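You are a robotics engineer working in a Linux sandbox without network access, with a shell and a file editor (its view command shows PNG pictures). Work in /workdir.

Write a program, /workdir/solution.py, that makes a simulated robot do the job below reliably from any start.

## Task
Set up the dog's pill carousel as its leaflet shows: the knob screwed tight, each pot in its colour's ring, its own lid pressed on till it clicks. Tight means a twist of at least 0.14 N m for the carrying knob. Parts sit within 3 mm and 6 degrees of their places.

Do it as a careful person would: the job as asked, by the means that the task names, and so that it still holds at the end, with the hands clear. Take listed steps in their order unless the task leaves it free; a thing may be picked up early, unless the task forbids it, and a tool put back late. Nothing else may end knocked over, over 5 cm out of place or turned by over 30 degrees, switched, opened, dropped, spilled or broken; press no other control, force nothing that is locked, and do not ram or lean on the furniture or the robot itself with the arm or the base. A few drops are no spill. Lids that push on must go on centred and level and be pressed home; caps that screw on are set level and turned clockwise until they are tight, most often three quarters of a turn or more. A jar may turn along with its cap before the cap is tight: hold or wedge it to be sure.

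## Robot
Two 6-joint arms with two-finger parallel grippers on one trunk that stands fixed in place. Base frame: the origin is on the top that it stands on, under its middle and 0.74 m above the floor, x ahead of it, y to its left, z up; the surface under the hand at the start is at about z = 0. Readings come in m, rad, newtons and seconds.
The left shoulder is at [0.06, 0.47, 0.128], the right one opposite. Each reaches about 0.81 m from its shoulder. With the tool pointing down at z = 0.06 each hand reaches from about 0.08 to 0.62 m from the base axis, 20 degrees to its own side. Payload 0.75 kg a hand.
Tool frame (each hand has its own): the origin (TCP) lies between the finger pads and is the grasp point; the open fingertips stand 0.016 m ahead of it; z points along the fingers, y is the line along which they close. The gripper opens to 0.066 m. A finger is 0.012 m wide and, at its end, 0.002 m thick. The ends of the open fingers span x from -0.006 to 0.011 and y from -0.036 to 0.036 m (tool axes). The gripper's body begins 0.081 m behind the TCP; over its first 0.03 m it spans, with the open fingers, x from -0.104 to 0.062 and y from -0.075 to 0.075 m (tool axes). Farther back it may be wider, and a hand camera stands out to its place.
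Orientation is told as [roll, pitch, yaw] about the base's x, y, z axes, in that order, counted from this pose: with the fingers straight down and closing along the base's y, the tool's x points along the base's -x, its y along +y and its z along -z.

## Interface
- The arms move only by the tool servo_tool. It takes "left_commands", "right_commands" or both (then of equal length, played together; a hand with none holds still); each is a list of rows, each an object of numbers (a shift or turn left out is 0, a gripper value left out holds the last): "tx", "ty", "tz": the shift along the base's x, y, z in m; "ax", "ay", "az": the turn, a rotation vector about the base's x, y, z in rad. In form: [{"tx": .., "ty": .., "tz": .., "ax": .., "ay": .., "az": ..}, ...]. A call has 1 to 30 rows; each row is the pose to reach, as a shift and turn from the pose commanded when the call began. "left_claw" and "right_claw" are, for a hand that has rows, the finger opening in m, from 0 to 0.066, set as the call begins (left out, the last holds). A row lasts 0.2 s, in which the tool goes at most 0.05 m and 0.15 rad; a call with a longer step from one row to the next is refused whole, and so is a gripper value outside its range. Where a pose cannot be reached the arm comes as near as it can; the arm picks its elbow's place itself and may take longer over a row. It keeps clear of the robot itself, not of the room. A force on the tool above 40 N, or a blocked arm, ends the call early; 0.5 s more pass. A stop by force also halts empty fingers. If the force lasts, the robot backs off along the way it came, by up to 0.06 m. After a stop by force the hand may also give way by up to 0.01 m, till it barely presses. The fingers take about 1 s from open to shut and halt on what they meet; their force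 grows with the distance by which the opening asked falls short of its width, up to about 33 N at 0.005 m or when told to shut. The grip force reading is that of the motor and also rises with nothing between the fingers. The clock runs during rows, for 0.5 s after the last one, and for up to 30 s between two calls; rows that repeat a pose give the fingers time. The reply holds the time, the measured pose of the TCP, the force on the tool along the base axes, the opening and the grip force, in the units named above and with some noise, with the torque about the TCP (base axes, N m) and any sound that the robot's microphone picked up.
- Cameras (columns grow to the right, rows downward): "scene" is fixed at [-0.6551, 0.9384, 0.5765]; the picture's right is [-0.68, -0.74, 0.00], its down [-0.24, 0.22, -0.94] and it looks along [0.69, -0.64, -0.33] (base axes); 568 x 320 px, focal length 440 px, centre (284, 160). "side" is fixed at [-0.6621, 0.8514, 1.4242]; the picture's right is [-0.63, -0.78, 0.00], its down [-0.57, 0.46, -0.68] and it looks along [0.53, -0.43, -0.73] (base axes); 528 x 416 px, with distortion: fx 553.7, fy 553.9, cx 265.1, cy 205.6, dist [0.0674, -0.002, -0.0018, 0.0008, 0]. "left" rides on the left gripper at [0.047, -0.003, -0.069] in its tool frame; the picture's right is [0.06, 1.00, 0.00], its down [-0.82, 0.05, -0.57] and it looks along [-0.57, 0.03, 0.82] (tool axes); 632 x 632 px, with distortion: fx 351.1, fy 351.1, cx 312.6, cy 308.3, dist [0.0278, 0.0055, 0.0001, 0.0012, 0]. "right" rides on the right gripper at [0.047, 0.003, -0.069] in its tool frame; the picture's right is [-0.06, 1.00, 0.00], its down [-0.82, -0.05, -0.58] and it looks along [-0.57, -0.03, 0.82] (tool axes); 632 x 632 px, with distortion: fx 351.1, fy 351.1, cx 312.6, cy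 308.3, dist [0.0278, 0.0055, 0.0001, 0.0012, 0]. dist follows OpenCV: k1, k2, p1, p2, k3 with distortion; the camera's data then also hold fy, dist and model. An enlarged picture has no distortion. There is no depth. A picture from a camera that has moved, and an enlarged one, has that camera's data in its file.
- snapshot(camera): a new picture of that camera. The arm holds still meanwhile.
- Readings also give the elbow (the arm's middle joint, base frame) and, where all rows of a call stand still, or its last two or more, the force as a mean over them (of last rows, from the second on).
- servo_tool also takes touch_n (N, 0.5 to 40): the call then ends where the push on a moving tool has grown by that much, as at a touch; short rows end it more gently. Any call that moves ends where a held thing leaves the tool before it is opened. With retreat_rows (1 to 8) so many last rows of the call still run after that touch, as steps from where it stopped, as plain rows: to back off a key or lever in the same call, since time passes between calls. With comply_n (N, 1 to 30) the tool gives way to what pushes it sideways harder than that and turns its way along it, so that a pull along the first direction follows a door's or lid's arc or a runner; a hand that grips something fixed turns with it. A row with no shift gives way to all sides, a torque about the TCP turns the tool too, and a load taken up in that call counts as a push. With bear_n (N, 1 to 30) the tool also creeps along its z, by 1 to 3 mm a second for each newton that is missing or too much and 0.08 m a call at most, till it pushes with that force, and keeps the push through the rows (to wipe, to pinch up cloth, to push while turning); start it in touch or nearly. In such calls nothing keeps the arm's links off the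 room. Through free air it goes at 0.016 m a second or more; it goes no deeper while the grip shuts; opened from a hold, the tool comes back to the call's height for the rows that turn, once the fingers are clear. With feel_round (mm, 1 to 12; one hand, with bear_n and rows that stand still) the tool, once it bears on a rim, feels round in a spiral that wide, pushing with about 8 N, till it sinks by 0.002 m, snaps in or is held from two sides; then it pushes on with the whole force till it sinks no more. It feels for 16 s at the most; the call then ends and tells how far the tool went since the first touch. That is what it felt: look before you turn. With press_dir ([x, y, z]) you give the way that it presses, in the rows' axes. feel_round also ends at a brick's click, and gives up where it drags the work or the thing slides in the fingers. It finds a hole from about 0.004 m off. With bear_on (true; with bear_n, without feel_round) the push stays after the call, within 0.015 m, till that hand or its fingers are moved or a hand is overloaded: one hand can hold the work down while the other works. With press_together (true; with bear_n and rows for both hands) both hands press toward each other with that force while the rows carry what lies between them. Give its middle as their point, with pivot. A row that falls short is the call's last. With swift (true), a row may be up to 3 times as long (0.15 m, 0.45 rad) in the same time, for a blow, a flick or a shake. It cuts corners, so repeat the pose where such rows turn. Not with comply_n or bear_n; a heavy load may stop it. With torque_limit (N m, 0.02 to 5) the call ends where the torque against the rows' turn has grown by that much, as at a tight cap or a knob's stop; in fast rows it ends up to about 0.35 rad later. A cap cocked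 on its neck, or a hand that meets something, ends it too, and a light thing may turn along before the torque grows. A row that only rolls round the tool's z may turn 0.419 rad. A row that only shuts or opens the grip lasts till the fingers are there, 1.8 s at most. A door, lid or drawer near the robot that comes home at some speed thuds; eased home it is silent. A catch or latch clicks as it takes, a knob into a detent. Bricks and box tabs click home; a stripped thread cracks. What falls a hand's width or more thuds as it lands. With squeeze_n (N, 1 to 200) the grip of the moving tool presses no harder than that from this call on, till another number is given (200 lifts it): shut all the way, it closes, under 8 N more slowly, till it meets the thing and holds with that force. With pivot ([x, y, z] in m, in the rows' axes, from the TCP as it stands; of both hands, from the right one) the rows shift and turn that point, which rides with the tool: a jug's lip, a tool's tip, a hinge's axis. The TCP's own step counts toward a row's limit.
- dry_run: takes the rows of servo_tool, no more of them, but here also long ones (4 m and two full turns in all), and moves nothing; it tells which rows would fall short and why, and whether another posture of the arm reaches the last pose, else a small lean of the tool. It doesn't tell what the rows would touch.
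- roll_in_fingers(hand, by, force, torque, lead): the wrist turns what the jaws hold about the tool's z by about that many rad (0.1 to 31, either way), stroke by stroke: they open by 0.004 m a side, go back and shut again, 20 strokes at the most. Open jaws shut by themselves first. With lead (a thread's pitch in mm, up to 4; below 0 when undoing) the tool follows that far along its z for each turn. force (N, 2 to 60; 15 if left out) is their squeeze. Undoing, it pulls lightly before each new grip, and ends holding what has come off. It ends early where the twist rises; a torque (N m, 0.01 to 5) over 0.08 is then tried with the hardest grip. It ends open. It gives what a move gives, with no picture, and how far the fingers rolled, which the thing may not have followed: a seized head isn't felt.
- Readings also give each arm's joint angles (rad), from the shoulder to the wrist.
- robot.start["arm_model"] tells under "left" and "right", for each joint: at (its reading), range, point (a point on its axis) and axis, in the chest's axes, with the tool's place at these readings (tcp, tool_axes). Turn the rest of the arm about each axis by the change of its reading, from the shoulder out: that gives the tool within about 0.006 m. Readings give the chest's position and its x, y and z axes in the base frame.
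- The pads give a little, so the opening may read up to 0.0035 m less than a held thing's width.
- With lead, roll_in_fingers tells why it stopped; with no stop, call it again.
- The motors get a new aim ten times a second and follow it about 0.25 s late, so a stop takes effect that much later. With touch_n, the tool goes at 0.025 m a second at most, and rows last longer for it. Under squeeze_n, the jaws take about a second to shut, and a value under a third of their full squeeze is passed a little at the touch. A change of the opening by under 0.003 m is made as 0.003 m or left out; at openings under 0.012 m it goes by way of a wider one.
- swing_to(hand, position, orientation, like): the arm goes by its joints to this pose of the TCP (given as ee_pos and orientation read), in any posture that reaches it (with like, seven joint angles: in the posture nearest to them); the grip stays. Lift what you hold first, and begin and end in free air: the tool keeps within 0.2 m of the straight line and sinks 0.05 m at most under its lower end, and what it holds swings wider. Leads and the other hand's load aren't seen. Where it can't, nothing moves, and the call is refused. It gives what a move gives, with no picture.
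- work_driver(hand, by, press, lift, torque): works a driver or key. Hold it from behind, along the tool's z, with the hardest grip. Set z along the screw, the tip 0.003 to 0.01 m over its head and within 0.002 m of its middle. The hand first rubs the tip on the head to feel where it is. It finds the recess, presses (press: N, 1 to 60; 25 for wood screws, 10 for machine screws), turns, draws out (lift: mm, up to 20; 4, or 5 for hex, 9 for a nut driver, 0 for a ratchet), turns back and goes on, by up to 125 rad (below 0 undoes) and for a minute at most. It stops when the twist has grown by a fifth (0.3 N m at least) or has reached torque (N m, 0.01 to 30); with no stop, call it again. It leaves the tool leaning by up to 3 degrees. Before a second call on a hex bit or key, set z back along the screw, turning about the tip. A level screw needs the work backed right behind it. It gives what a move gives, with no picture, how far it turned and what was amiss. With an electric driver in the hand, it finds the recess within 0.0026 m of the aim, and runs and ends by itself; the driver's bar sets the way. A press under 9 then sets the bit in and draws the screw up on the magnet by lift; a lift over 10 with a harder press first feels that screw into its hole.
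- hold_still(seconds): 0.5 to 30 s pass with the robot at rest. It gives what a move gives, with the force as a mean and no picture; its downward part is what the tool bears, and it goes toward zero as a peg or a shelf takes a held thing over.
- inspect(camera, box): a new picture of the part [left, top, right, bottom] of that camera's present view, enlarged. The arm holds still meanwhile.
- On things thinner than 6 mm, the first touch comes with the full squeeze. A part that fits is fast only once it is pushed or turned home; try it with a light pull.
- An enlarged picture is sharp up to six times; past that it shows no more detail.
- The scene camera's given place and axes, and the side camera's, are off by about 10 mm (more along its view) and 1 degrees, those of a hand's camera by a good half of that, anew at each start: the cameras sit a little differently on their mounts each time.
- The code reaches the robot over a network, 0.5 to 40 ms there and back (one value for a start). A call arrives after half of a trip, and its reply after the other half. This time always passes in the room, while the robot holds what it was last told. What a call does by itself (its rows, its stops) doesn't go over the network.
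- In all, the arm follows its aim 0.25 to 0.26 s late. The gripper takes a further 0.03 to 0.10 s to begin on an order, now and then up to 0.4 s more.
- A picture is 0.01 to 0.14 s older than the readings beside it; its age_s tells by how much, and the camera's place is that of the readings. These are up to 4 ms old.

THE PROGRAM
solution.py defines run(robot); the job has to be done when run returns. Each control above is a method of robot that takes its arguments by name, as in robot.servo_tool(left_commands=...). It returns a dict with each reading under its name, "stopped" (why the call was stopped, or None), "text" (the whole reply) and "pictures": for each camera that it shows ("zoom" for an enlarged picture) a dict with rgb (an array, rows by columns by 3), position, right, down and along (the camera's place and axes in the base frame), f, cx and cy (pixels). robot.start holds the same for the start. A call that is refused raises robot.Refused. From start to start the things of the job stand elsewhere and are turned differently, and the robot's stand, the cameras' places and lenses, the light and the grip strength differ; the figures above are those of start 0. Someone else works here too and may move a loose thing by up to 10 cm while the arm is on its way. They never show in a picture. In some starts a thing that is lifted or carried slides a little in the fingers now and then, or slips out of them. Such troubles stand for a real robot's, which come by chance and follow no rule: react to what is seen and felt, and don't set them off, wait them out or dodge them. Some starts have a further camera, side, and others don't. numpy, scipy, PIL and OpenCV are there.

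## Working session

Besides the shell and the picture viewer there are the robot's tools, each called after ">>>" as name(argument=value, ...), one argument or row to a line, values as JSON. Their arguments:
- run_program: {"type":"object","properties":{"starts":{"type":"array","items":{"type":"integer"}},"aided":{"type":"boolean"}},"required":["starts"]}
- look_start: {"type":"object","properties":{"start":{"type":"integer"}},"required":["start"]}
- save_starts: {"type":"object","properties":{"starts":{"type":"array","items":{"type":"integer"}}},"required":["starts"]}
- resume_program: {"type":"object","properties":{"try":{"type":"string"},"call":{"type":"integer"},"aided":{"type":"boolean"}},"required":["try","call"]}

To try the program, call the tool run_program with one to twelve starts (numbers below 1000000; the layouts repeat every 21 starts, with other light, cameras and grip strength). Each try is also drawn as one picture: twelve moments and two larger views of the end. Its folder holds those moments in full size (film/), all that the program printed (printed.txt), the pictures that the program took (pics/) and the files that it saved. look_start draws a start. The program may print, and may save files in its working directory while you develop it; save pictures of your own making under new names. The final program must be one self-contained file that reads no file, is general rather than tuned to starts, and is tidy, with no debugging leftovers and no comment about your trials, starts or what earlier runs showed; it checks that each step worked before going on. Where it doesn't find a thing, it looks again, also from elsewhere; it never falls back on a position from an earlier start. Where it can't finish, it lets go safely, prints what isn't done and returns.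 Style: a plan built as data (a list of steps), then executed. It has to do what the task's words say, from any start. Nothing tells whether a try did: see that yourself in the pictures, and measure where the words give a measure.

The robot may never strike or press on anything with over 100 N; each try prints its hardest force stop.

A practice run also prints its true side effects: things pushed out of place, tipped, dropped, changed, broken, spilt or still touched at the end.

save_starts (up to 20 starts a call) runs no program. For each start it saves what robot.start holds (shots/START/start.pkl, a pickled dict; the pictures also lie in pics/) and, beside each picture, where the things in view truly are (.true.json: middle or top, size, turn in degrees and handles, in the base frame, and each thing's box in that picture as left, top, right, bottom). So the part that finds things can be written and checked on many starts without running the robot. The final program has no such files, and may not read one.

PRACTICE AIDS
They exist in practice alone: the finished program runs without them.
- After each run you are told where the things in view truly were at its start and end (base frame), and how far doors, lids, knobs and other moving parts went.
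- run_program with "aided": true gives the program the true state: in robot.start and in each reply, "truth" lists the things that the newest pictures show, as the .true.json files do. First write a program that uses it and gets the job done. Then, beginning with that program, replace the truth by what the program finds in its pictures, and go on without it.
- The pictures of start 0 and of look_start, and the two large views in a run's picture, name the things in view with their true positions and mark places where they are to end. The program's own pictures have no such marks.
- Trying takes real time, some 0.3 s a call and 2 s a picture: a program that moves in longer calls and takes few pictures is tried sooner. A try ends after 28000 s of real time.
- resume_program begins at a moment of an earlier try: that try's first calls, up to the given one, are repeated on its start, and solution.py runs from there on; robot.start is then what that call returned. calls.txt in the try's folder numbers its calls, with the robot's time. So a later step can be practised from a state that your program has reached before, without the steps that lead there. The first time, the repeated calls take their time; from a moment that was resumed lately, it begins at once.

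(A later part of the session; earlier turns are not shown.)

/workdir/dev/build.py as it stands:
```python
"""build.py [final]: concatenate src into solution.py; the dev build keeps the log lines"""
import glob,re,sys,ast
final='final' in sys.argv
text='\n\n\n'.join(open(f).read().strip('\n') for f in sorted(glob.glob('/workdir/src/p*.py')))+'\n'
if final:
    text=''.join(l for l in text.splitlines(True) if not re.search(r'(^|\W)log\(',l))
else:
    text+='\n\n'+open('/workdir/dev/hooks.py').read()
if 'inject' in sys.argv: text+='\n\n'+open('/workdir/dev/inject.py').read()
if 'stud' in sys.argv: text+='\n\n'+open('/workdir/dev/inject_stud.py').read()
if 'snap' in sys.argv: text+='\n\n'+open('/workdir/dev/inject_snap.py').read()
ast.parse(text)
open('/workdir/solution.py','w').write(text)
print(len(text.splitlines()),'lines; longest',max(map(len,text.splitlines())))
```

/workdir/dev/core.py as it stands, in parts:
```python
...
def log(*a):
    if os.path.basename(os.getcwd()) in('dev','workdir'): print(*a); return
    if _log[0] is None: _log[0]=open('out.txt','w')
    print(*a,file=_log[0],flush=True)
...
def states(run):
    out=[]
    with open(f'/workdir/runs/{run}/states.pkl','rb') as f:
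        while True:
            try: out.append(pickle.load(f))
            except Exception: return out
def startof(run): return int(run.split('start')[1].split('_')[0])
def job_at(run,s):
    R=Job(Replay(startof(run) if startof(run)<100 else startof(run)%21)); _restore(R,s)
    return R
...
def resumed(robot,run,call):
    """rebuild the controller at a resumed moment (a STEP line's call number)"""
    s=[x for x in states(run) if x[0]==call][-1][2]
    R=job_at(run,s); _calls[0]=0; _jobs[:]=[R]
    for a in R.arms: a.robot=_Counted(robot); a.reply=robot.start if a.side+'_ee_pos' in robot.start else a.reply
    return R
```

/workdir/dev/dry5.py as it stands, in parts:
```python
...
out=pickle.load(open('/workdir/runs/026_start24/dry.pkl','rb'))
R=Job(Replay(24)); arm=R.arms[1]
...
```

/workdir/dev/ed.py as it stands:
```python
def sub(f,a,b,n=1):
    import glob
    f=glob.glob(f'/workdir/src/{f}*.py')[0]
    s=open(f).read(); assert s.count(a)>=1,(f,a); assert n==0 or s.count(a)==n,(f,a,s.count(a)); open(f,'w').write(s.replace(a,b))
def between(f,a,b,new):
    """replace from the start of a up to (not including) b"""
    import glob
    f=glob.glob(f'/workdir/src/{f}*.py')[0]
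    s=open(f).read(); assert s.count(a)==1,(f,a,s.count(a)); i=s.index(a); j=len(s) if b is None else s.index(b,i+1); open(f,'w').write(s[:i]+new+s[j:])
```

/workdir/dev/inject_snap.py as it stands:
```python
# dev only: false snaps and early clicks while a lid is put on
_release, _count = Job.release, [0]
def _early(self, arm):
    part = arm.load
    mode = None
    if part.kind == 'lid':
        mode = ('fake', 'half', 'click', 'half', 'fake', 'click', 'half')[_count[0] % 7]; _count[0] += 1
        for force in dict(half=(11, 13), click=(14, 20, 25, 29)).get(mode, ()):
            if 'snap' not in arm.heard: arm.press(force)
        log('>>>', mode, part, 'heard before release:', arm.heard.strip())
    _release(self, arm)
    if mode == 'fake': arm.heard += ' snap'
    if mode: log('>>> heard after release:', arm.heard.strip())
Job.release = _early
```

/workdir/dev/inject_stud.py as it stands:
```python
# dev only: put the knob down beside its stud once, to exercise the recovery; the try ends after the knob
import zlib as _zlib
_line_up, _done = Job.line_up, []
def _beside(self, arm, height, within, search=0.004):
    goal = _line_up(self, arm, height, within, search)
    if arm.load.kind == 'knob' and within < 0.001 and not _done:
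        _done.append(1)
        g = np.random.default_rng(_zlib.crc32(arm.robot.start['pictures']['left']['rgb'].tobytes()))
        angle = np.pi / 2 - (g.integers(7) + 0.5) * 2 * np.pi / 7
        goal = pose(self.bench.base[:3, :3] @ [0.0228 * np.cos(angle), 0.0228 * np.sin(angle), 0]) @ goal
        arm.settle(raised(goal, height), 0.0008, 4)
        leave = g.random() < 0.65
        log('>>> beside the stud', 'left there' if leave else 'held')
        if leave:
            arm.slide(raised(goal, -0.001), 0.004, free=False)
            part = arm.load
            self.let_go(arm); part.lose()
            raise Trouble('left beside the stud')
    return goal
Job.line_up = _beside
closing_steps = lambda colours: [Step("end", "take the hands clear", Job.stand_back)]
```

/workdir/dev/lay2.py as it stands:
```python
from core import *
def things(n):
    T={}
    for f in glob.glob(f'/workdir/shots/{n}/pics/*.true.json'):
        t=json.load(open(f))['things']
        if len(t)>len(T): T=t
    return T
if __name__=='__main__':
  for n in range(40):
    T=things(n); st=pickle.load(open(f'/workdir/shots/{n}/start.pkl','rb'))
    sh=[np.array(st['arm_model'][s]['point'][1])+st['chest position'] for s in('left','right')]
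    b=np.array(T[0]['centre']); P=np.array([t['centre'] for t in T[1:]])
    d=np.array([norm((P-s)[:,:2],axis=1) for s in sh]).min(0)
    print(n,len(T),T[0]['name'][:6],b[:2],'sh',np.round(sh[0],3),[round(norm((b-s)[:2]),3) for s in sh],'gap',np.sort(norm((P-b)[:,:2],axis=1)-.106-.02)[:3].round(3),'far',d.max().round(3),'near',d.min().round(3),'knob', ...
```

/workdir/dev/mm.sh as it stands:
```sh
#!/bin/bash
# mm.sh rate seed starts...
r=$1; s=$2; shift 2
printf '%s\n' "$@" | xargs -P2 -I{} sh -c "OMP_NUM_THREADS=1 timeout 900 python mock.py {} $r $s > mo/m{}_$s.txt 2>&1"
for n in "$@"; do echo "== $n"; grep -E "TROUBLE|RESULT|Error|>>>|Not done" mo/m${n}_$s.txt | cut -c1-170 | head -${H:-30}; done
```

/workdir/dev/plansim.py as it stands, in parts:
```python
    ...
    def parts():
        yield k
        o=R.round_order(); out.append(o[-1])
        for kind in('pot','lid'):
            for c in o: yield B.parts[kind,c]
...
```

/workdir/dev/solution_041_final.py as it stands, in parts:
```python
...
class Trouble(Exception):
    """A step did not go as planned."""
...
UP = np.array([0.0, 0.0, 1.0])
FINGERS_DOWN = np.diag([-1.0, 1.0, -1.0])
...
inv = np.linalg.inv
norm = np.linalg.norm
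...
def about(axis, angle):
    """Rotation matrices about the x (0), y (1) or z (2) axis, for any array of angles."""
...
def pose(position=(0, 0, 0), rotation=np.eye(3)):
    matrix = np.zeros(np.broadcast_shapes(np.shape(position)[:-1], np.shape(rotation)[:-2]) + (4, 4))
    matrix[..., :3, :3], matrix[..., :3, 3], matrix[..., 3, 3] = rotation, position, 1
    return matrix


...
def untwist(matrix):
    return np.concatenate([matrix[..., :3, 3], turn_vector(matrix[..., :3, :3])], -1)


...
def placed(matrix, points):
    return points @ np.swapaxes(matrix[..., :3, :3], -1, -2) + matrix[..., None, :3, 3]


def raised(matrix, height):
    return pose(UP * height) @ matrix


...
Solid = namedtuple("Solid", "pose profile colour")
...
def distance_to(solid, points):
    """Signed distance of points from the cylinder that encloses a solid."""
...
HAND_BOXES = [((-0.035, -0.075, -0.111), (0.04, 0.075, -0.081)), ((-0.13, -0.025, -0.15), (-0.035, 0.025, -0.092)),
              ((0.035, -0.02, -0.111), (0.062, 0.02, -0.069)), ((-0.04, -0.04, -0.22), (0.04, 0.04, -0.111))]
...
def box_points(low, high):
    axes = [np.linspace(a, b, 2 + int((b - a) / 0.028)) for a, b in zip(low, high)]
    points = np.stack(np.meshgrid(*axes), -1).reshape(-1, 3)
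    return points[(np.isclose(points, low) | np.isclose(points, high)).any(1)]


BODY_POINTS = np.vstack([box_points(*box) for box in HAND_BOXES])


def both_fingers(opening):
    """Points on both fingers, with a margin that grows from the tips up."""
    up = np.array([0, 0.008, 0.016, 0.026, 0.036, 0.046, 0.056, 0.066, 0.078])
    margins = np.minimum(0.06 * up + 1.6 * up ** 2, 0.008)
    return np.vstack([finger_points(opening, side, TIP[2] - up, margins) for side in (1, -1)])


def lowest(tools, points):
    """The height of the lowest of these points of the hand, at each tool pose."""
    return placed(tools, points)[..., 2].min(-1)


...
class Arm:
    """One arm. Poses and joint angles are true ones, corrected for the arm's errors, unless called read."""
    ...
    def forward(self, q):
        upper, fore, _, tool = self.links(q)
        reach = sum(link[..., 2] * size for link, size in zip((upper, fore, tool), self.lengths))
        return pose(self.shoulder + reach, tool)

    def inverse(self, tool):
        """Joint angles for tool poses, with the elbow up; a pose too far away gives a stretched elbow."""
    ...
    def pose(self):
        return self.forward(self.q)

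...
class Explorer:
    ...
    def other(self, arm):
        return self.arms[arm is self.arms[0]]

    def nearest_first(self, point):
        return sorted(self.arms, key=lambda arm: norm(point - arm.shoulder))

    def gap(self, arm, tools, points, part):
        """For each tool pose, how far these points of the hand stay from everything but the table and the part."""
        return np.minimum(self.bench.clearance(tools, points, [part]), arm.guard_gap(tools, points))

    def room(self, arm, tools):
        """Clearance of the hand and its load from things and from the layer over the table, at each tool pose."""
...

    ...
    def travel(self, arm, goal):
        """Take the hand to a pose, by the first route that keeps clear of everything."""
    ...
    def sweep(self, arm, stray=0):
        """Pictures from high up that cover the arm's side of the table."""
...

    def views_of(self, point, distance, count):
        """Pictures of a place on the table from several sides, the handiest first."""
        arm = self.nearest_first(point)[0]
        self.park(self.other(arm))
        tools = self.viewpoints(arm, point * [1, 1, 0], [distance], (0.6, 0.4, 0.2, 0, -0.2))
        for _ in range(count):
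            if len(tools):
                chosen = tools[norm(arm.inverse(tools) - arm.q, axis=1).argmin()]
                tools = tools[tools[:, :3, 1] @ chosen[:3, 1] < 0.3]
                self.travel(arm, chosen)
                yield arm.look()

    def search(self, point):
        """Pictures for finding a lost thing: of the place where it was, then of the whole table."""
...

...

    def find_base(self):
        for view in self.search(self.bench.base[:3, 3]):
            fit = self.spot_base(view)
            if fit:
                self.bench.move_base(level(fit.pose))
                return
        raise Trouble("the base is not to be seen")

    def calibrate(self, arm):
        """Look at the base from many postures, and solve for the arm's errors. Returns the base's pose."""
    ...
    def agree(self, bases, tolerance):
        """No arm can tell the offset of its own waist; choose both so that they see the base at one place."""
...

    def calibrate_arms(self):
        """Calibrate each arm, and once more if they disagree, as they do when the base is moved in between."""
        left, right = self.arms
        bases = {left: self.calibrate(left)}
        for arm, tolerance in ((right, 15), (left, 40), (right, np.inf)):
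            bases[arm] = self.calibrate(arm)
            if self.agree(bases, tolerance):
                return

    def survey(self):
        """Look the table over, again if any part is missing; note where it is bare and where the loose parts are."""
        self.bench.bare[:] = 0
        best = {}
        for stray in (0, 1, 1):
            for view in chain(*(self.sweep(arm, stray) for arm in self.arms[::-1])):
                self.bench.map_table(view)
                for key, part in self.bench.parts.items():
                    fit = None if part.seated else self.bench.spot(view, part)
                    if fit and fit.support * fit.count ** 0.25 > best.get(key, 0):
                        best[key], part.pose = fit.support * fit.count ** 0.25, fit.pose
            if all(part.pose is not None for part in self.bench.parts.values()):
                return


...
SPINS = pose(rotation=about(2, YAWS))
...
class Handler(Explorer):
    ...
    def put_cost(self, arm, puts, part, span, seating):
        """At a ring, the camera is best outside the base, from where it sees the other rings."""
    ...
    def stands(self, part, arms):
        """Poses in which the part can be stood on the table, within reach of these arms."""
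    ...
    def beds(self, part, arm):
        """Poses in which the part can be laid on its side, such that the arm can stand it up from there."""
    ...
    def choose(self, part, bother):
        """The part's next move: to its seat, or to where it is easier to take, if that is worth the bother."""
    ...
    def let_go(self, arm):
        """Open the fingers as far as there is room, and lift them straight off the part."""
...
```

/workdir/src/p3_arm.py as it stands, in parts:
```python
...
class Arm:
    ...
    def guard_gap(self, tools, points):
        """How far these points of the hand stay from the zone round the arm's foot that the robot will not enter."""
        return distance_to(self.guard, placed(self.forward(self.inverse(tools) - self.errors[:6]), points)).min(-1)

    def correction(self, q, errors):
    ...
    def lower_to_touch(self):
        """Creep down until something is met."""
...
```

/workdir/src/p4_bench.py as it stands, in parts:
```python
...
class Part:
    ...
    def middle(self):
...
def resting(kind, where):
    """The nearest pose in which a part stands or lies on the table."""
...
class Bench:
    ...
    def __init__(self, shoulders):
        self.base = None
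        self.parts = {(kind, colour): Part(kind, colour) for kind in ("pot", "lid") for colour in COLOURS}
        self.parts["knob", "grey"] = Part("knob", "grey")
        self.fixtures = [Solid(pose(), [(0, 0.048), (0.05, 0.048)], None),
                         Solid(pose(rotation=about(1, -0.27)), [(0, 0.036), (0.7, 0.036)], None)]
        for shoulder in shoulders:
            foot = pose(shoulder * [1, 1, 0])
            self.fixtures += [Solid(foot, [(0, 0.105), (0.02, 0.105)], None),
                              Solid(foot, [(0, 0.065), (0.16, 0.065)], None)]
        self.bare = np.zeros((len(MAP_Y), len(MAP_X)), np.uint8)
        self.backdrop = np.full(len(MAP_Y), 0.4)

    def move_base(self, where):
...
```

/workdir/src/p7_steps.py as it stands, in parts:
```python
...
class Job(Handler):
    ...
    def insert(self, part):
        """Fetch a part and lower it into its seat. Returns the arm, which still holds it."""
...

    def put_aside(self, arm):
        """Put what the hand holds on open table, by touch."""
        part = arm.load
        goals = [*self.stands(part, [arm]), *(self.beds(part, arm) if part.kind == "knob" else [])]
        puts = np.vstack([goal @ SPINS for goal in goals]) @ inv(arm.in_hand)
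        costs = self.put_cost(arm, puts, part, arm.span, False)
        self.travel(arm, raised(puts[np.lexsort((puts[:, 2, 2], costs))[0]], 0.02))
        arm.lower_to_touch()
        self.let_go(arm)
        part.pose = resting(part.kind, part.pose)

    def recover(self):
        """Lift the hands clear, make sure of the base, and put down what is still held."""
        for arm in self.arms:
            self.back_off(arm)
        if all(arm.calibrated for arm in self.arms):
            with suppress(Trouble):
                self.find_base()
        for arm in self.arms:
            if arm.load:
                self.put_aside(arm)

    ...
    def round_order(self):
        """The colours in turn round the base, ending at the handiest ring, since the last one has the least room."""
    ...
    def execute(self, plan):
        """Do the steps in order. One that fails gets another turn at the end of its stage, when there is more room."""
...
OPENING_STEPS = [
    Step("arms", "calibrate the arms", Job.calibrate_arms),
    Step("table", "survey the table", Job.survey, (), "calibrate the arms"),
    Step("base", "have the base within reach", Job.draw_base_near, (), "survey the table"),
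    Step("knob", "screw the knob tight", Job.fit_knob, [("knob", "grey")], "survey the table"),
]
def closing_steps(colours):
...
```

```bash
cd /workdir; for i in 2 3 4 5 7 8; do echo "=== dry$i"; head -22 dev/dry$i.py | cut -c1-220; done; ls runs | grep -E "^02[4-9]"
```

```text
=== dry2
from core import *
import re
out=pickle.load(open('/workdir/runs/025_start24/dry.pkl','rb'))
R=Job(Replay(24)); arm=R.arms[1]
D=[(q,'body' in t, float(re.search(r'short by ([\d.]+)',t).group(1)) if 'body' in t else 0,t) for q,t in out if 'body' in t or 'every' in t]
Q=np.array([d[0] for d in D]); bad=np.array([d[1] for d in D]); sh=np.array([d[2] for d in D])
T=arm.forward(Q); T[:,:3,3]-=arm.shoulder*[1,1,0]
from scipy.optimize import minimize
def cl(x):
    out=[]
    for z,r,px in x[2:].reshape(-1,3):
        p=placed(T,np.array([[px,0,z]]))[:,0]
        out.append(np.sqrt(p[:,0]**2+p[:,1]**2+(p[:,2]-np.clip(p[:,2],x[0],x[1]))**2)-r)
    return np.min(out,0)
def loss(x):
    c=cl(x); return np.logaddexp(0,np.where(bad,c,-c)/0.002).sum()
for n,x0 in ((1,[0,.1,-.05,.13,0]),(2,[0,.1,-.02,.13,0,-.1,.12,0]),(3,[0,.1,0,.12,0,-.06,.13,0,-.12,.12,0])):
    best=min((minimize(loss,np.array(x0)+np.random.default_rng(k).normal(0,.015,len(x0)),method='Powell') for k in range(8)),key=lambda r:r.fun)
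    c=cl(best.x); print(n,best.x.round(3),best.fun,((c<0)!=bad).sum(),'worst bad',np.sort(c[bad])[-6:].round(3),'worst ok',np.sort(c[~bad])[:6].round(3))
for i in np.argsort(-np.where(bad,c,-c))[:12]: print(Q[i].round(2),T[i,:3,3].round(3),c[i].round(3),D[i][3][28:110])
=== dry3
from core import *
import re
out=pickle.load(open('/workdir/runs/025_start24/dry.pkl','rb'))
R=Job(Replay(24)); arm=R.arms[1]
D=[(q,'body' in t, float(re.search(r'short by ([\d.]+)',t).group(1)) if 'body' in t else 0,t) for q,t in out if 'body' in t or 'every' in t]
Q=np.array([d[0] for d in D]); bad=np.array([d[1] for d in D]); sh=np.array([d[2] for d in D])
T=arm.forward(Q); T[:,:3,3]-=arm.shoulder*[1,1,0]
from plot import *
v=np.abs(T[:,2,2])>.999
r=np.hypot(T[:,0,3],T[:,1,3]); z=T[:,2,3]; l=v&(z<.055)
p=placed(T,np.array([[0,0,-.09]]))[:,0]
sheet([scatter(r[v],z[v],bad[v],'vertical r,z'),scatter(r[l],Q[l,5],bad[l],'r roll'),scatter(T[l,0,3],T[l,1,3],bad[l],'xy'),scatter(np.hypot(p[:,0],p[:,1]),p[:,2],bad,'palm r z')])
=== dry4
from core import *
import re
out=pickle.load(open('/workdir/runs/025_start24/dry.pkl','rb'))
R=Job(Replay(24)); arm=R.arms[1]
D=[(q,'body' in t, float(re.search(r'short by ([\d.]+)',t).group(1)) if 'body' in t else 0,t) for q,t in out if 'body' in t or 'every' in t]
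Q=np.array([d[0] for d in D]); bad=np.array([d[1] for d in D]); sh=np.array([d[2] for d in D])
T=arm.forward(Q); T[:,:3,3]-=arm.shoulder*[1,1,0]
from scipy.optimize import minimize
def cl(x):
    out=[]
    for px,py,z,r in x[2:].reshape(-1,4):
        p=placed(T,np.array([[px,py,z],[px,-py,z]]))
        out.append((np.sqrt((p[...,0]-x[0])**2+p[...,1]**2+np.maximum(p[...,2]-x[1],0)**2)-r).min(1))
    return np.min(out,0)
for n,x0 in ((1,[0,.08,0,.05,-.08,.12]),(2,[0,.08,0,.05,-.09,.12,0,.03,0,.12]),(3,[0,.08,0,.05,-.09,.12,0,.03,0,.12,0,0,-.15,.14])):
    x0=np.array(x0)
    def loss(x):
        c=cl(x); return np.logaddexp(0,np.where(bad,c,-c)/0.0015).sum()+(((x-x0)/.04)**2).sum()
    best=min((minimize(loss,x0+np.random.default_rng(k).normal(0,.02,len(x0)),method='BFGS') for k in range(20)),key=lambda r:r.fun)
    c=cl(best.x); print(n,best.x.round(3),best.fun,((c<0)!=bad).sum(),'worst bad',np.sort(c[bad])[-6:].round(3),'worst ok',np.sort(c[~bad])[:6].round(3))
for i in np.argsort(-np.where(bad,c,-c))[:8]: print(Q[i].round(2),T[i,:3,3].round(3),c[i].round(3),D[i][3][28:110])
=== dry5
from core import *
import re
from collections import Counter
out=pickle.load(open('/workdir/runs/026_start24/dry.pkl','rb'))
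R=Job(Replay(24)); arm=R.arms[1]
print(Counter(('body' if "body" in t else 'ok' if 'every' in t else 'joint' if 'joint' in t else t) for q,t in out))
D=[(q,'body' in t,t) for q,t in out if 'body' in t or 'every' in t]
Q=np.array([d[0] for d in D]); bad=np.array([d[1] for d in D]); T=arm.forward(Q)
R.bench.backdrop[:]=.9
c=R.bench.clearance(T,np.vstack([BODY_POINTS,both_fingers(OPEN)]))
print(np.sort(c[bad])[-10:].round(3),np.sort(c[~bad])[:10].round(3))
for i in np.where(bad)[0][:5]: print(D[i][2])
=== dry7
from dry6 import *
keep=np.array([not b or float(re.search(r'and ([\d.]+) rad',t).group(1))<.3 for o,q,b,t in D]); T,O,Q,bad=T[keep],O[keep],Q[keep],bad[keep]
def cl(x,T=T,O=O):
    # foot: two discs (cylinders with rounded distance); hand: points with own margins
    x0,R1,H1,R2,H2=x[:5]; out=[]
    for k,(px,py,z,r) in enumerate(x[5:].reshape(-1,4)):
        pts=np.zeros((len(T),2,3)); pts[...,0]=px; pts[...,2]=z; pts[...,1]=(py+(O/2 if k<2 else 0*O))[:,None]*[1,-1]
        p=placed(T,pts); rr=np.hypot(p[...,0]-x0,p[...,1])
        d=np.minimum(np.hypot(np.maximum(rr-R1,0),np.maximum(p[...,2]-H1,0)),np.hypot(np.maximum(rr-R2,0),np.maximum(p[...,2]-H2,0)))
        out.append((d-r).min(1))
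    return np.min(out,0)
if __name__=='__main__':
 for x0 in (np.array([0,.1,.02,.06,.1, 0,0,.01,.025, 0,.01,-.06,.05, 0,.05,-.09,.06, -.05,0,-.15,.08]),np.array([0,.1,.02,.06,.1, 0,0,.01,.025, 0,.01,-.06,.05, 0,.05,-.09,.06, -.05,0,-.15,.08,.04,0,-.1,.05])):
  def loss(x):
    c=cl(x); return np.logaddexp(0,np.where(bad,c,-c)/0.0015).sum()+(((x-x0)/.04)**2).sum()
  best=min((minimize(loss,x0+np.random.default_rng(k).normal(0,.012,len(x0)),method='BFGS') for k in range(6)),key=lambda r:r.fun)
  c=cl(best.x); print(best.x.round(3),best.fun,((c<0)!=bad).sum(),'worst bad',np.sort(c[bad])[-16:].round(3),'worst ok',np.sort(c[~bad])[:16].round(3))
  for i in np.argsort(-np.where(bad,c,-c))[:6]: print(O[i],Q[i].round(2),T[i,:3,3].round(3),c[i].round(3))
=== dry8
from dry7 import *
from plot import *
P=np.array([placed(t,np.vstack([BODY_POINTS]+[finger_points(o,s,(0.016,0,-.03,-.06,-.08)) for s in(1,-1)])) for t,o in zip(T,O)])
def c(x):
    rr=np.hypot(P[...,0]-x[0],P[...,1])
    d=np.hypot(np.maximum(rr-x[1],0),np.maximum(P[...,2]-x[2],0))-x[3]
    return d
def loss(x):
    d=c(x).min(1); return np.logaddexp(0,np.where(bad,d,-d)/0.0015).sum()
b=minimize(loss,[0,.097,.08,.02],method='Nelder-Mead'); d=c(b.x); k=d.argmin(1); d=d.min(1)
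print(b.x.round(3),b.fun,((d<0)!=bad).sum(),'worst bad',np.sort(d[bad])[-16:].round(3),'worst ok',np.sort(d[~bad])[:16].round(3))
p=P[np.arange(len(P)),k]; m=np.abs(d)<.02; fin=k>=len(BODY_POINTS)
az=np.arctan2(p[:,1],p[:,0])
sheet([scatter(az[m&fin],d[m&fin],bad[m&fin],'finger az'),scatter(az[m&~fin],d[m&~fin],bad[m&~fin],'body az'),scatter(p[m&fin,2],d[m&fin],bad[m&fin],'finger z'),scatter(p[m&~fin,2],d[m&~fin],bad[m&~fin],'body z')])
025_start24
026_start24
027_start24
028_start23
028_start24
028_start39
028_start41
029_start23
029_start24
029_start30
029_start31
029_start34
029_start37
029_start39
029_start41
```

```bash
cd /workdir/dev; python dry5.py; cat > t.py <<'E'
from core import *
import re
run='049_start156'
S=states(run); R=job_at(run,S[-1][2]); arm=R.arms[1]
print(arm.errors.round(3), R.arms[0].errors.round(3))
for l in open(f'/workdir/runs/{run}/out.txt'):
    m=re.search(r"!! right.*short by ([\d.]+) m and ([\d.]+) rad\) \[(.*)\]",l)
    if m:
        q=np.array(m.group(3).split(),float); T=arm.forward(q)
        print(m.group(1),m.group(2),q,T[:3,3].round(3),[[round(float(distance_to(f,placed(T,P)).min()),3) for f in R.bench.fixtures[:2]] for P in (BODY_POINTS,both_fingers(.042))])
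E
python t.py | head -12; tail -5 ../runs/049_start156/out.txt | cut -c1-250; grep "!! right" ../runs/049_start156/out.txt | tail -3; grep -c "would meet" ../runs/049_start156/out.txt
```

```text
Counter({'ok': 366, 'body': 69, 'joint': 65})
[-0.009 -0.008 -0.007 -0.006 -0.005 -0.004 -0.003 -0.003 -0.002  0.002] [-0.028 -0.026 -0.02  -0.016 -0.013 -0.012 -0.011 -0.011 -0.01  -0.009]
right hand would fall short: row 14 (row 14: the arm would meet the robot's body; short by 0.013 m and 0.017 rad; no clear posture reaches the last pose from here)
right hand would fall short: row 14 (row 14: the arm would meet the robot's body; short by 0.014 m and 0.017 rad; no clear posture reaches the last pose from here; it does with the tool turned by [0.035, 0.262, 0.035] rad about the base axes)
right hand would fall short: row 14 (row 14: the arm would meet the robot's body; short by 0.016 m and 0.035 rad; no clear posture reaches the last pose from here)
right hand would fall short: row 14 (row 14: the arm would meet the robot's body; short by 0.028 m and 0.052 rad; no clear posture reaches the last pose from here; it does with the tool turned by [-0.192, 0.175, 0.0] rad about the base axes)
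right hand would fall short: row 14 (row 14: the arm would meet the robot's body; short by 0.012 m and 0.017 rad; no clear posture reaches the last pose from here; it does with the tool turned by [-0.087, 0.244, 0.0] rad about the base axes)
[-0.022  0.001  0.013 -0.097 -0.031  0.001  0.001  0.003  0.007  0.003 -0.001 -0.001 -0.007  0.001  0.003] [-0.024 -0.002  0.01  -0.017  0.061  0.019  0.    -0.004  0.004  0.009  0.001  0.002 -0.011  0.     0.001]
0.012 0.017 [1.48 0.63 1.42 0.09 1.12 0.07] [ 0.084 -0.029  0.038] [[0.071, 0.016], [0.005, 0.025]]
0.008 0.0 [ 1.49  0.82  1.09  0.1   1.26 -0.28] [0.082 0.031 0.038] [[0.065, 0.016], [0.003, 0.024]]
0.005 0.017 [ 1.47  0.76  1.08  0.1   1.33 -1.65] [0.09  0.024 0.071] [[0.107, -0.017], [0.034, 0.058]]
0.008 0.017 [ 1.47  0.75  1.08  0.09  1.33 -1.64] [0.092 0.024 0.076] [[0.111, -0.016], [0.037, 0.061]]
0.007 0.017 [ 1.47  0.75  1.07  0.1   1.35 -1.64] [0.09  0.023 0.079] [[0.115, -0.015], [0.036, 0.06]]
0.008 0.017 [ 1.48  0.76  1.06  0.09  1.34 -1.63] [0.088 0.028 0.077] [[0.112, -0.018], [0.033, 0.057]]
0.006 0.017 [ 1.48  0.76  1.07  0.1   1.33 -1.64] [0.086 0.027 0.074] [[0.109, -0.02], [0.031, 0.054]]
0.009 0.017 [ 1.47  0.76  1.08  0.1   1.33 -1.63] [0.09  0.024 0.071] [[0.107, -0.016], [0.034, 0.058]]
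0.009 0.017 [ 1.47  0.76  1.07  0.1   1.34 -1.63] [0.091 0.025 0.074] [[0.11, -0.015], [0.035, 0.058]]
0.01 0.017 [ 1.47  0.76  1.07  0.09  1.34 -1.63] [0.092 0.025 0.074] [[0.11, -0.015], [0.037, 0.06]]
0.005 0.017 [ 1.48  0.77  1.06  0.1   1.34 -1.64] [0.086 0.027 0.072] [[0.107, -0.019], [0.03, 0.054]]
  anchor False None [ 1.2  0.1  2.  -1.8 -4.4  1.5]
  #1674  found base [ 0.282  0.019 -0.   ] 0.66
  !! right 3428.8 None row 3 (row 3: the arm would meet the robot's body; short by 0.006 m and 0.017 rad) [ 1.48  0.76  1.07  0.1   1.33 -1.63]
TROUBLE take the hands clear the right arm was stopped: row 3 (row 3: the arm would meet the robot's body; short by 0.006 m and 0.017 rad) 3428.8 
END ['press the purple lid on', 'press the pink lid on', 'press the red lid on', 'press the orange lid on', 'press the yellow lid on', 'press the green lid on', 'press the blue lid on', 'check the purple lid', 'check the pink lid', 'check the red lid
  !! right 3389.2 None row 3 (row 3: the arm would meet the robot's body; short by 0.008 m and 0.017 rad) [ 1.47  0.75  1.07  0.1   1.34 -1.64]
  !! right 3409.0 None row 3 (row 3: the arm would meet the robot's body; short by 0.006 m and 0.017 rad) [ 1.47  0.76  1.06  0.09  1.35 -1.64]
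  !! right 3428.8 None row 3 (row 3: the arm would meet the robot's body; short by 0.006 m and 0.017 rad) [ 1.48  0.76  1.07  0.1   1.33 -1.63]
190Exception ignored on flushing sys.stdout:
BrokenPipeError: [Errno 32] Broken pipe
```

```bash
cd /workdir/dev; cat > t.py <<'E'
from core import *
run='049_start156'
S=states(run); s=[x for x in S if x[0]==855][-1]; R=job_at(run,s[2]); arm=R.arms[1]; part=arm.load
print(part,part.middle.round(3),untwist(arm.in_hand).round(4),arm.pose[:3,3].round(3))
goals=[*R.stands(part,[arm])]
print(np.array(goals)[:,:2,3])
puts=np.vstack([g@SPINS for g in goals])@inv(arm.in_hand)
c=R.put_cost(arm,puts,part,arm.span,False); print(np.isfinite(c).sum(),c.min(), lowest(puts,both_fingers(arm.span+.016)).max())
b=puts[np.lexsort((puts[:,2,2],c))[0]]; print(b[:3,3],arm.inverse(b).round(2),R.room(arm,raised(b,.02)[None]), R.gap(arm,b[None],BODY_POINTS,part))
E
python t.py
```

```text
the red lid [0.11  0.031 0.038] [ 0.0032 -0.      0.016   0.0065  3.1361 -0.0043] [ 0.311 -0.469  0.24 ]
[[ 0.11  0.03]
 [ 0.11 -0.03]
 [ 0.2  -0.15]
 [ 0.41 -0.12]
 [ 0.41 -0.18]
 [ 0.38 -0.24]]
0 inf -9.022062378446008e-05
[0.10675489 0.0299228  0.01603214] [ 1.48  0.83  1.15 -0.01  1.16 -1.66] [-0.02387418] [-0.02834107]
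```

```bash
cd /workdir/dev; cat > t.py <<'E'
from ed import *
# the robot's post, also as a zone that the robot keeps its read pose out of
sub('p1','''BODY_POINTS = np.vstack([box_points(*box) for box in HAND_BOXES])
''','''BODY_POINTS = np.vstack([box_points(*box) for box in HAND_BOXES])
TRUNK = [Solid(pose(), [(0, 0.048), (0.05, 0.048)], None),
         Solid(pose(rotation=about(1, -0.27)), [(0, 0.036), (0.7, 0.036)], None)]
''')
sub('p4','''        self.fixtures = [Solid(pose(), [(0, 0.048), (0.05, 0.048)], None),
                         Solid(pose(rotation=about(1, -0.27)), [(0, 0.036), (0.7, 0.036)], None)]
''','''        self.fixtures = list(TRUNK)
''')
sub('p3','''        """How far these points of the hand stay from the zone round the arm's foot that the robot will not enter."""
        return distance_to(self.guard, placed(self.forward(self.inverse(tools) - self.errors[:6]), points)).min(-1)
''','''        """How far these points of the hand stay, as read, from the trunk and the arm's foot, which the robot shuns."""
        points = placed(self.forward(self.inverse(tools) - self.errors[:6]), points)
        return np.min([distance_to(zone, points).min(-1) for zone in (self.guard, *TRUNK)], 0)
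''')
sub('p5','''    def views_of(self, point, distance, count):
        """Pictures of a place on the table from several sides, the handiest first."""
        arm = self.nearest_first(point)[0]
''','''    def views_of(self, point, distance, count, arm=None):
        """Pictures of a place on the table from several sides, the handiest first."""
        arm = arm or self.nearest_first(point)[0]
''')
sub('p5','''    def find_base(self):
        for view in self.search(self.bench.base[:3, 3]):
''','''    def find_base(self, views=None):
        for view in views or self.search(self.bench.base[:3, 3]):
''')
between('p5','    def calibrate_arms(self):','    def survey(self):','''    def confirm(self, bases, arm):
        """Have the arms look at the base in turn, until one finds that it has stayed put while the other looked."""
        for _ in range(6):
            self.find_base(chain(self.views_of(self.bench.base[:3, 3], 0.25, 3, arm), self.sweep(arm)))
            moved = untwist(inv(bases[arm]) @ self.bench.base)
            log('confirm', arm.side, (moved * 1000).round(1))
            if norm(moved[:2]) < 0.005 and abs(moved[5]) < 0.03:
                return
            bases[arm], arm = self.bench.base, self.other(arm)
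        raise Trouble("the base does not stay put")

    def calibrate_arms(self):
        """Calibrate each arm, and once more if they disagree about the base."""
        left, right = self.arms
        bases = {left: self.calibrate(left)}
        for arm, tolerance in ((right, 15), (left, 40), (right, np.inf)):
            bases[arm] = self.calibrate(arm)
            self.confirm(bases, self.other(arm))
            if self.agree(bases, tolerance):
                return

''')
between('p7','    def put_aside(self, arm):','    def recover(self):','''    def put_aside(self, arm):
        """Put what the hand holds on open table, by touch; upright, if the grip allows it."""
        part = arm.load
        for goals in filter(len, (self.stands(part, [arm]), self.beds(part, arm))):
            puts = np.vstack([goal @ SPINS for goal in goals]) @ inv(arm.in_hand)
            puts[:, 2, 3] += np.maximum(0.001 - lowest(puts, both_fingers(arm.span + 0.016)), 0)
            costs = self.put_cost(arm, puts, part, arm.span, False)
            if np.isfinite(costs.min()):
                put = puts[costs.argmin()]
                break
        else:
            puts = np.vstack([spot @ SPINS for spot in self.stands(part, [arm])]) @ pose(UP * 0.05, FINGERS_DOWN)
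            put = puts[self.put_cost(arm, puts, part, arm.span, False).argmin()]
        part.tried.append(put)
        self.travel(arm, raised(put, 0.02))
        arm.lower_to_touch()
        self.let_go(arm)
        part.pose = resting(part.kind, part.pose)

''')
E
python t.py; grep -n "def lower_to_touch" -A4 ../src/p3_arm.py; grep -n "put_aside\|lower_to_touch" ../src/*.py; python - <<'E'
import sys; sys.path.insert(0,'/workdir/dev')
import os; os.chdir('/workdir/dev')
from core import *
from lay2 import things
for n in range(21):
    T=things(n); print(n, round(min(np.hypot(*t['centre'][:2]) for t in T[1:]),3), end=' | ')
E
```

```text
275:    def lower_to_touch(self):
276-        """Creep down until something is met."""
277-        self.servo([self.command] * 15, bear_n=5, press_dir=[0, 0, -1])
278-
279-    def relax(self):
../src/p3_arm.py:275:    def lower_to_touch(self):
../src/p7_steps.py:292:    def put_aside(self, arm):
../src/p7_steps.py:307:        arm.lower_to_touch()
../src/p7_steps.py:320:                self.put_aside(arm)
0 0.22 | 1 0.206 | 2 0.132 | 3 0.132 | 4 0.098 | 5 0.135 | 6 0.152 | 7 0.176 | 8 0.139 | 9 0.168 | 10 0.127 | 11 0.214 | 12 0.251 | 13 0.154 | 14 0.122 | 15 0.213 | 16 0.164 | 17 0.219 | 18 0.13 | 19 0.122 | 20 0.254 | 
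```

```bash
cd /workdir/dev; cat > t.py <<'E'
from ed import *
between('p7','    def put_aside(self, arm):','    def recover(self):','''    def put_aside(self, arm):
        """Put what the hand holds on open table, by touch: upright if the grip allows it, else on its side."""
        part = arm.load
        goals = np.vstack([goal @ SPINS for goal in [*self.stands(part, [arm]), *self.beds(part, arm)]])
        puts = goals @ inv(arm.in_hand)
        puts[:, 2, 3] += np.maximum(0.001 - lowest(puts, both_fingers(arm.span + 0.016)), 0)
        costs = self.put_cost(arm, puts, part, arm.span, False) - 5 * goals[:, 2, 2]
        makeshift = puts[:, 2, 2] - 20 * np.minimum(self.gap(arm, puts, BODY_POINTS, part), 0.03)
        part.tried.append(puts[np.lexsort((makeshift, costs))[0]])
        self.travel(arm, raised(part.tried[-1], 0.02))
        arm.lower_to_touch()
        self.let_go(arm)
        part.pose = resting(part.kind, part.pose)

''')
E
python t.py
cat > t.py <<'E'
from core import *
import glob,core
core.log=lambda *a:None
new=Arm.guard_gap
def old(self,tools,points): return distance_to(self.guard, placed(self.forward(self.inverse(tools) - self.errors[:6]), points)).min(-1)
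runs=[os.path.basename(os.path.dirname(f)) for f in sorted(glob.glob('/workdir/runs/03[3-9]*/states.pkl')+glob.glob('/workdir/runs/04*/states.pkl'))]
E=[]; st={}
for r in runs:
    S=[x for x in states(r) if x[1]=='screw the knob tight']
    if S: E.append([a['errors'] for a in S[0][2]['arms']]); st.setdefault(startof(r)%21,(r,S[0][2]))
print(len(E),sorted(st))
for lay in (4,14,19,10):
    if lay not in st: continue
    r,s=st[lay]; R=job_at(r,s)
    p=min((p for p in R.bench.parts.values() if p.pose is not None),key=lambda p:norm(p.middle[:2])); p.pose=resting(p.kind,p.pose)
    print(lay,r,p,p.middle.round(3))
    out=[]
    for e in E[::2]:
        for a,x in zip(R.arms,e): a.errors=x
        row=[]
        for f in (old,new):
            Arm.guard_gap=f; row.append(round(R.choose(p,0.8).cost,1))
        out.append(tuple(map(float,row)))
    print(out)
E
timeout 550 python t.py
```

```text
68 [0, 1, 2, 3, 4, 5, 6, 7, 8, 9, 10, 11, 12, 13, 14, 15, 16, 17, 18, 19, 20]
4 033_start67 the purple pot [0.095 0.003 0.017]
[(0.8, 0.8), (0.8, 0.8), (0.8, 0.8), (0.8, 0.8), (0.8, 0.8), (0.8, 0.9), (0.8, 0.8), (0.8, 1.0), (0.8, 0.8), (0.8, 0.8), (0.8, 0.8), (0.8, 0.8), (0.8, 0.9), (0.8, 0.9), (0.8, 0.8), (0.8, 0.8), (0.8, 0.8), (0.8, 0.8), (0.8, 0.8), (0.8, 0.8), (0.8, 0.8), (0.8, 0.8), (0.8, 0.8), (0.8, 0.9), (0.8, 0.8), (0.8, 0.8), (0.8, 0.8), (0.8, 0.9), (0.8, 0.8), (0.8, 0.8), (0.8, 0.8), (0.8, 0.8), (0.8, 0.9), (0.8, 0.0)]
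14 034_start119 the blue pot [-0.094  0.074  0.017]
[(2.0, 2.1), (2.0, 2.0), (2.0, 2.0), (2.0, 2.1), (2.0, 2.0), (2.0, 2.0), (2.0, 2.1), (2.0, 2.4), (2.0, 2.3), (2.0, 2.0), (2.0, 2.0), (2.0, 2.0), (2.0, 2.0), (2.0, 2.1), (2.0, 2.0), (2.0, 2.0), (2.0, 2.1), (2.0, 2.0), (2.0, 2.3), (2.0, 2.1), (2.0, 2.0), (2.0, 2.1), (2.0, 2.0), (2.0, 2.1), (2.0, 2.1), (2.0, 2.0), (2.0, 2.0), (2.0, 2.0), (2.0, 2.0), (2.0, 2.0), (2.0, 2.0), (2.0, 2.3), (2.0, 2.1), (2.0, 2.6)]
19 034_start124 the green pot [0.02  0.124 0.017]
[(0.8, 0.8), (0.8, 0.9), (0.8, 0.8), (0.8, 0.8), (0.8, 0.8), (0.8, 0.8), (0.8, 0.8), (0.8, 0.9), (0.8, 0.8), (0.8, 0.8), (0.8, 0.8), (0.8, 0.8), (0.8, 0.8), (0.8, 0.8), (0.8, 0.8), (0.8, 0.8), (0.8, 0.8), (0.8, 0.8), (0.8, 0.8), (0.8, 0.8), (0.8, 0.8), (0.8, 0.8), (0.8, 0.8), (0.8, 0.8), (0.8, 0.9), (0.8, 0.8), (0.8, 0.8), (0.8, 0.8), (0.8, 0.8), (0.8, 0.9), (0.8, 0.8), (0.8, 0.8), (0.8, 0.8), (0.8, 0.9)]
10 034_start115 the green pot [0.016 0.122 0.017]
[(0.8, 0.8), (0.8, 0.9), (0.8, 0.8), (0.8, 0.9), (0.8, 0.8), (0.8, 0.9), (0.8, 0.8), (0.8, 0.9), (0.8, 0.8), (0.8, 0.8), (0.8, 0.8), (0.8, 0.8), (0.8, 0.8), (0.8, 0.8), (0.8, 0.8), (0.8, 0.9), (0.8, 0.8), (0.8, 0.8), (0.8, 0.8), (0.8, 0.8), (0.8, 0.8), (0.8, 0.8), (0.8, 0.8), (0.8, 0.8), (0.8, 0.9), (0.8, 0.8), (0.8, 0.9), (0.8, 0.8), (0.8, 0.8), (0.8, 0.9), (0.8, 0.9), (0.8, 0.8), (0.8, 0.8), (0.8, 0.9)]
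```

```bash
cd /workdir/dev; cat > t.py <<'E'
from core import *
run='049_start156'
S=states(run); s=[x for x in S if x[0]==855][-1]; R=job_at(run,s[2]); arm=R.arms[1]; part=arm.load
class Stop(Exception): pass
def travel(a,g): print('goal',g[:3,3].round(3),a.inverse(g).round(2),R.room(a,g[None]),R.gap(a,g[None],BODY_POINTS,part)); raise Stop
R.travel=travel
for _ in range(3):
    with suppress(Stop): R.put_aside(arm)
print([(x[0],x[1]) for x in S[:26]])
E
python t.py; sed -n 54,60p ../runs/049_start156/calls.txt | cut -c1-150; timeout 560 ./mm.sh 0.1 1 2 10; grep -h "confirm\|agree" mo/m2_1.txt mo/m10_1.txt
```

```text
goal [ 0.382 -0.238  0.037] [ 0.63  0.49  1.64 -0.    1.01 -0.07] [0.00102351] [0.07638309]
goal [ 0.412 -0.117  0.037] [ 0.79  0.79  1.14 -0.    1.22 -0.25] [0.00102351] [0.07320345]
goal [ 0.383 -0.239  0.037] [ 0.62  0.49  1.64 -0.    1.01  0.28] [0.00102351] [0.06075697]
[(0, 'calibrate the arms'), (4, 'left'), (7, 'left'), (11, 'left'), (14, 'left'), (16, 'left'), (18, 'left'), (21, 'left'), (23, 'left'), (26, 'left'), (28, 'right'), (30, 'right'), (32, 'right'), (34, 'right'), (37, 'right'), (41, 'right'), (44, 'right'), (47, 'right'), (49, 'right'), (51, 'right'), (53, 'right'), (56, 'right'), (56, 'survey the table'), (59, 'right'), (61, 'right'), (63, 'right')]
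54 160.3 s servo_tool
55 164.6 s servo_tool
56 164.7 s snapshot
57 173.9 s servo_tool
58 175.8 s servo_tool
59 175.9 s snapshot
60 178.5 s servo_tool
== 2
>>> drop the red pot up [ 0.199 -0.019  0.077]
TROUBLE seat the red pot the red pot has slipped 566.9 
>>> drop the red pot side [ 0.176 -0.13   0.098]
TROUBLE seat the red pot the red pot has slipped 585.0 
TROUBLE seat the red pot the red pot is the other way round 598.8 
RESULT ['2', '0.1', '1'] [] 1120 61
== 10
>>> drop the knob side [ 0.327 -0.326  0.108]
TROUBLE screw the knob tight the knob has slipped 246.5 
>>> slide the green pot
RESULT ['10', '0.1', '1'] [] 1111 64
confirm left [-0.  -0.   0.   0.   0.  -0.1]
agree [-0.00009695 -0.00000716] 0.004186788685201112
confirm left [ 0.1  0.   0.   0.   0.  -0.1]
agree [-0.00018974  0.00029455] 0.021061413416479793
```

```bash
cd /workdir; cat > solution.py <<'E'
import sys; sys.path.insert(0,'/workdir/dev')
from core import *
import core
def run(robot):
    r='049_start156'; R=resumed(robot,r,56); left,right=R.arms
    left.errors[0]+=0.02436043; right.errors[0]+=0.02201881
    bases={left:[x for x in states(r) if x[0]==28][0][2]['base'],
           right:pose(right.shoulder,about(2,0.02201881))@pose(-right.shoulder)@R.bench.base}
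    R.bench.move_base(bases[right])
    R.confirm(bases,left); core.log('agreed',R.agree(bases,15),R.bench.base[:3,3].round(4))
    R.shaken=False
    R.execute(OPENING_STEPS[1:]); R.execute(closing_steps(R.round_order()))
    print('undone',R.undone)
E
```

```text
(no output)
```

>>> resume_program(
  try="049_start156",
  call=56,
)

```text
start 156: the program ran to its end; ended at 1338 s after 697 calls; force stops 0; side effects: none; picture: runs/050_start156/film.png
truly, at the start (base frame, m): pill carousel base middle [0.363, 0.016, 0.016], turned -5.0 degrees; day pot middle [0.118, 0.216, 0.017], turned -159.0 degrees; day pot middle [0.227, -0.164, 0.017], turned -158.0 degrees; day pot middle [0.116, 0.29, 0.017], turned 122.0 degrees; day pot middle [0.489, 0.203, 0.017], turned -126.0 degrees; day pot middle [0.26, 0.188, 0.017], turned 81.0 degrees; day pot middle [0.329, 0.173, 0.017], turned -111.0 degrees; day pot middle [0.249, 0.421, 0.017], turned -166.0 degrees; day lid middle [0.4, -0.2, 0.006], turned 180.0 degrees; day lid middle [0.385, -0.358, 0.006], turned -106.0 degrees; day lid middle [0.298, -0.151, 0.006], turned -20.0 degrees; day lid middle [0.172, -0.265, 0.006], turned -60.0 degrees; day lid middle [0.24, -0.228, 0.006], turned -6.0 degrees; day lid middle [0.152, -0.072, 0.006], turned -51.0 degrees; day lid middle [0.321, -0.243, 0.006], turned 86.0 degrees; carrying knob middle [0.452, -0.295, 0.017], turned -80.0 degrees
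truly, at the end (base frame, m): pill carousel base middle [0.309, 0.027, 0.016], turned -4.0 degrees; day pot middle [0.313, 0.088, 0.037], turned 178.0 degrees; day pot middle [0.359, 0.061, 0.037], turned -160.0 degrees; day pot middle [0.367, 0.008, 0.037], turned 26.0 degrees; day pot middle [0.331, -0.031, 0.037], turned 56.0 degrees; day pot middle [0.278, -0.026, 0.037], turned 177.0 degrees; day pot middle [0.248, 0.017, 0.037], turned -43.0 degrees; day pot middle [0.263, 0.068, 0.037], turned 160.0 degrees; day lid middle [0.313, 0.088, 0.051], turned -173.0 degrees; day lid middle [0.359, 0.061, 0.051], turned -130.0 degrees; day lid middle [0.367, 0.008, 0.051], turned 64.0 degrees; day lid middle [0.331, -0.031, 0.051], turned -34.0 degrees; day lid middle [0.278, -0.026, 0.051], turned 31.0 degrees; day lid middle [0.248, 0.017, 0.051], turned -94.0 degrees; day lid middle [0.263, 0.068, 0.051], turned -30.0 degrees; carrying knob middle [0.309, 0.027, 0.06], turned 0.0 degrees
undone []
```

```bash
cd /workdir; grep -E "confirm|agree|TROUBLE|found base" runs/050_start156/out.txt | cut -c1-200; cp -r src src_bak_050; python dev/build.py final; python -m pyflakes solution.py 2>&1 | head; grep -n -E "log\(|_dump|print\(" solution.py; cp solution.py dev/solution_051_final.py
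```

```text
  #4  found base [ 0.294  0.024 -0.   ] 0.85
confirm left [-55.3   5.8   0.    0.    0.    5.9]
  #7  found base [0.327 0.015 0.   ] 0.75
confirm right [ 0.   0.1  0.   0.   0.  -0.2]
agree [0.02081876 0.04754679] 4.205820013988279
agreed True [0.3032 0.0272 0.    ]
1920 lines; longest 120
python3.13: No module named pyflakes
1888:                print(f"{step.name}: {trouble}")
1920:    print("Not done: " + "; ".join(job.undone) if job.undone else "The pill carousel is set up.")
```

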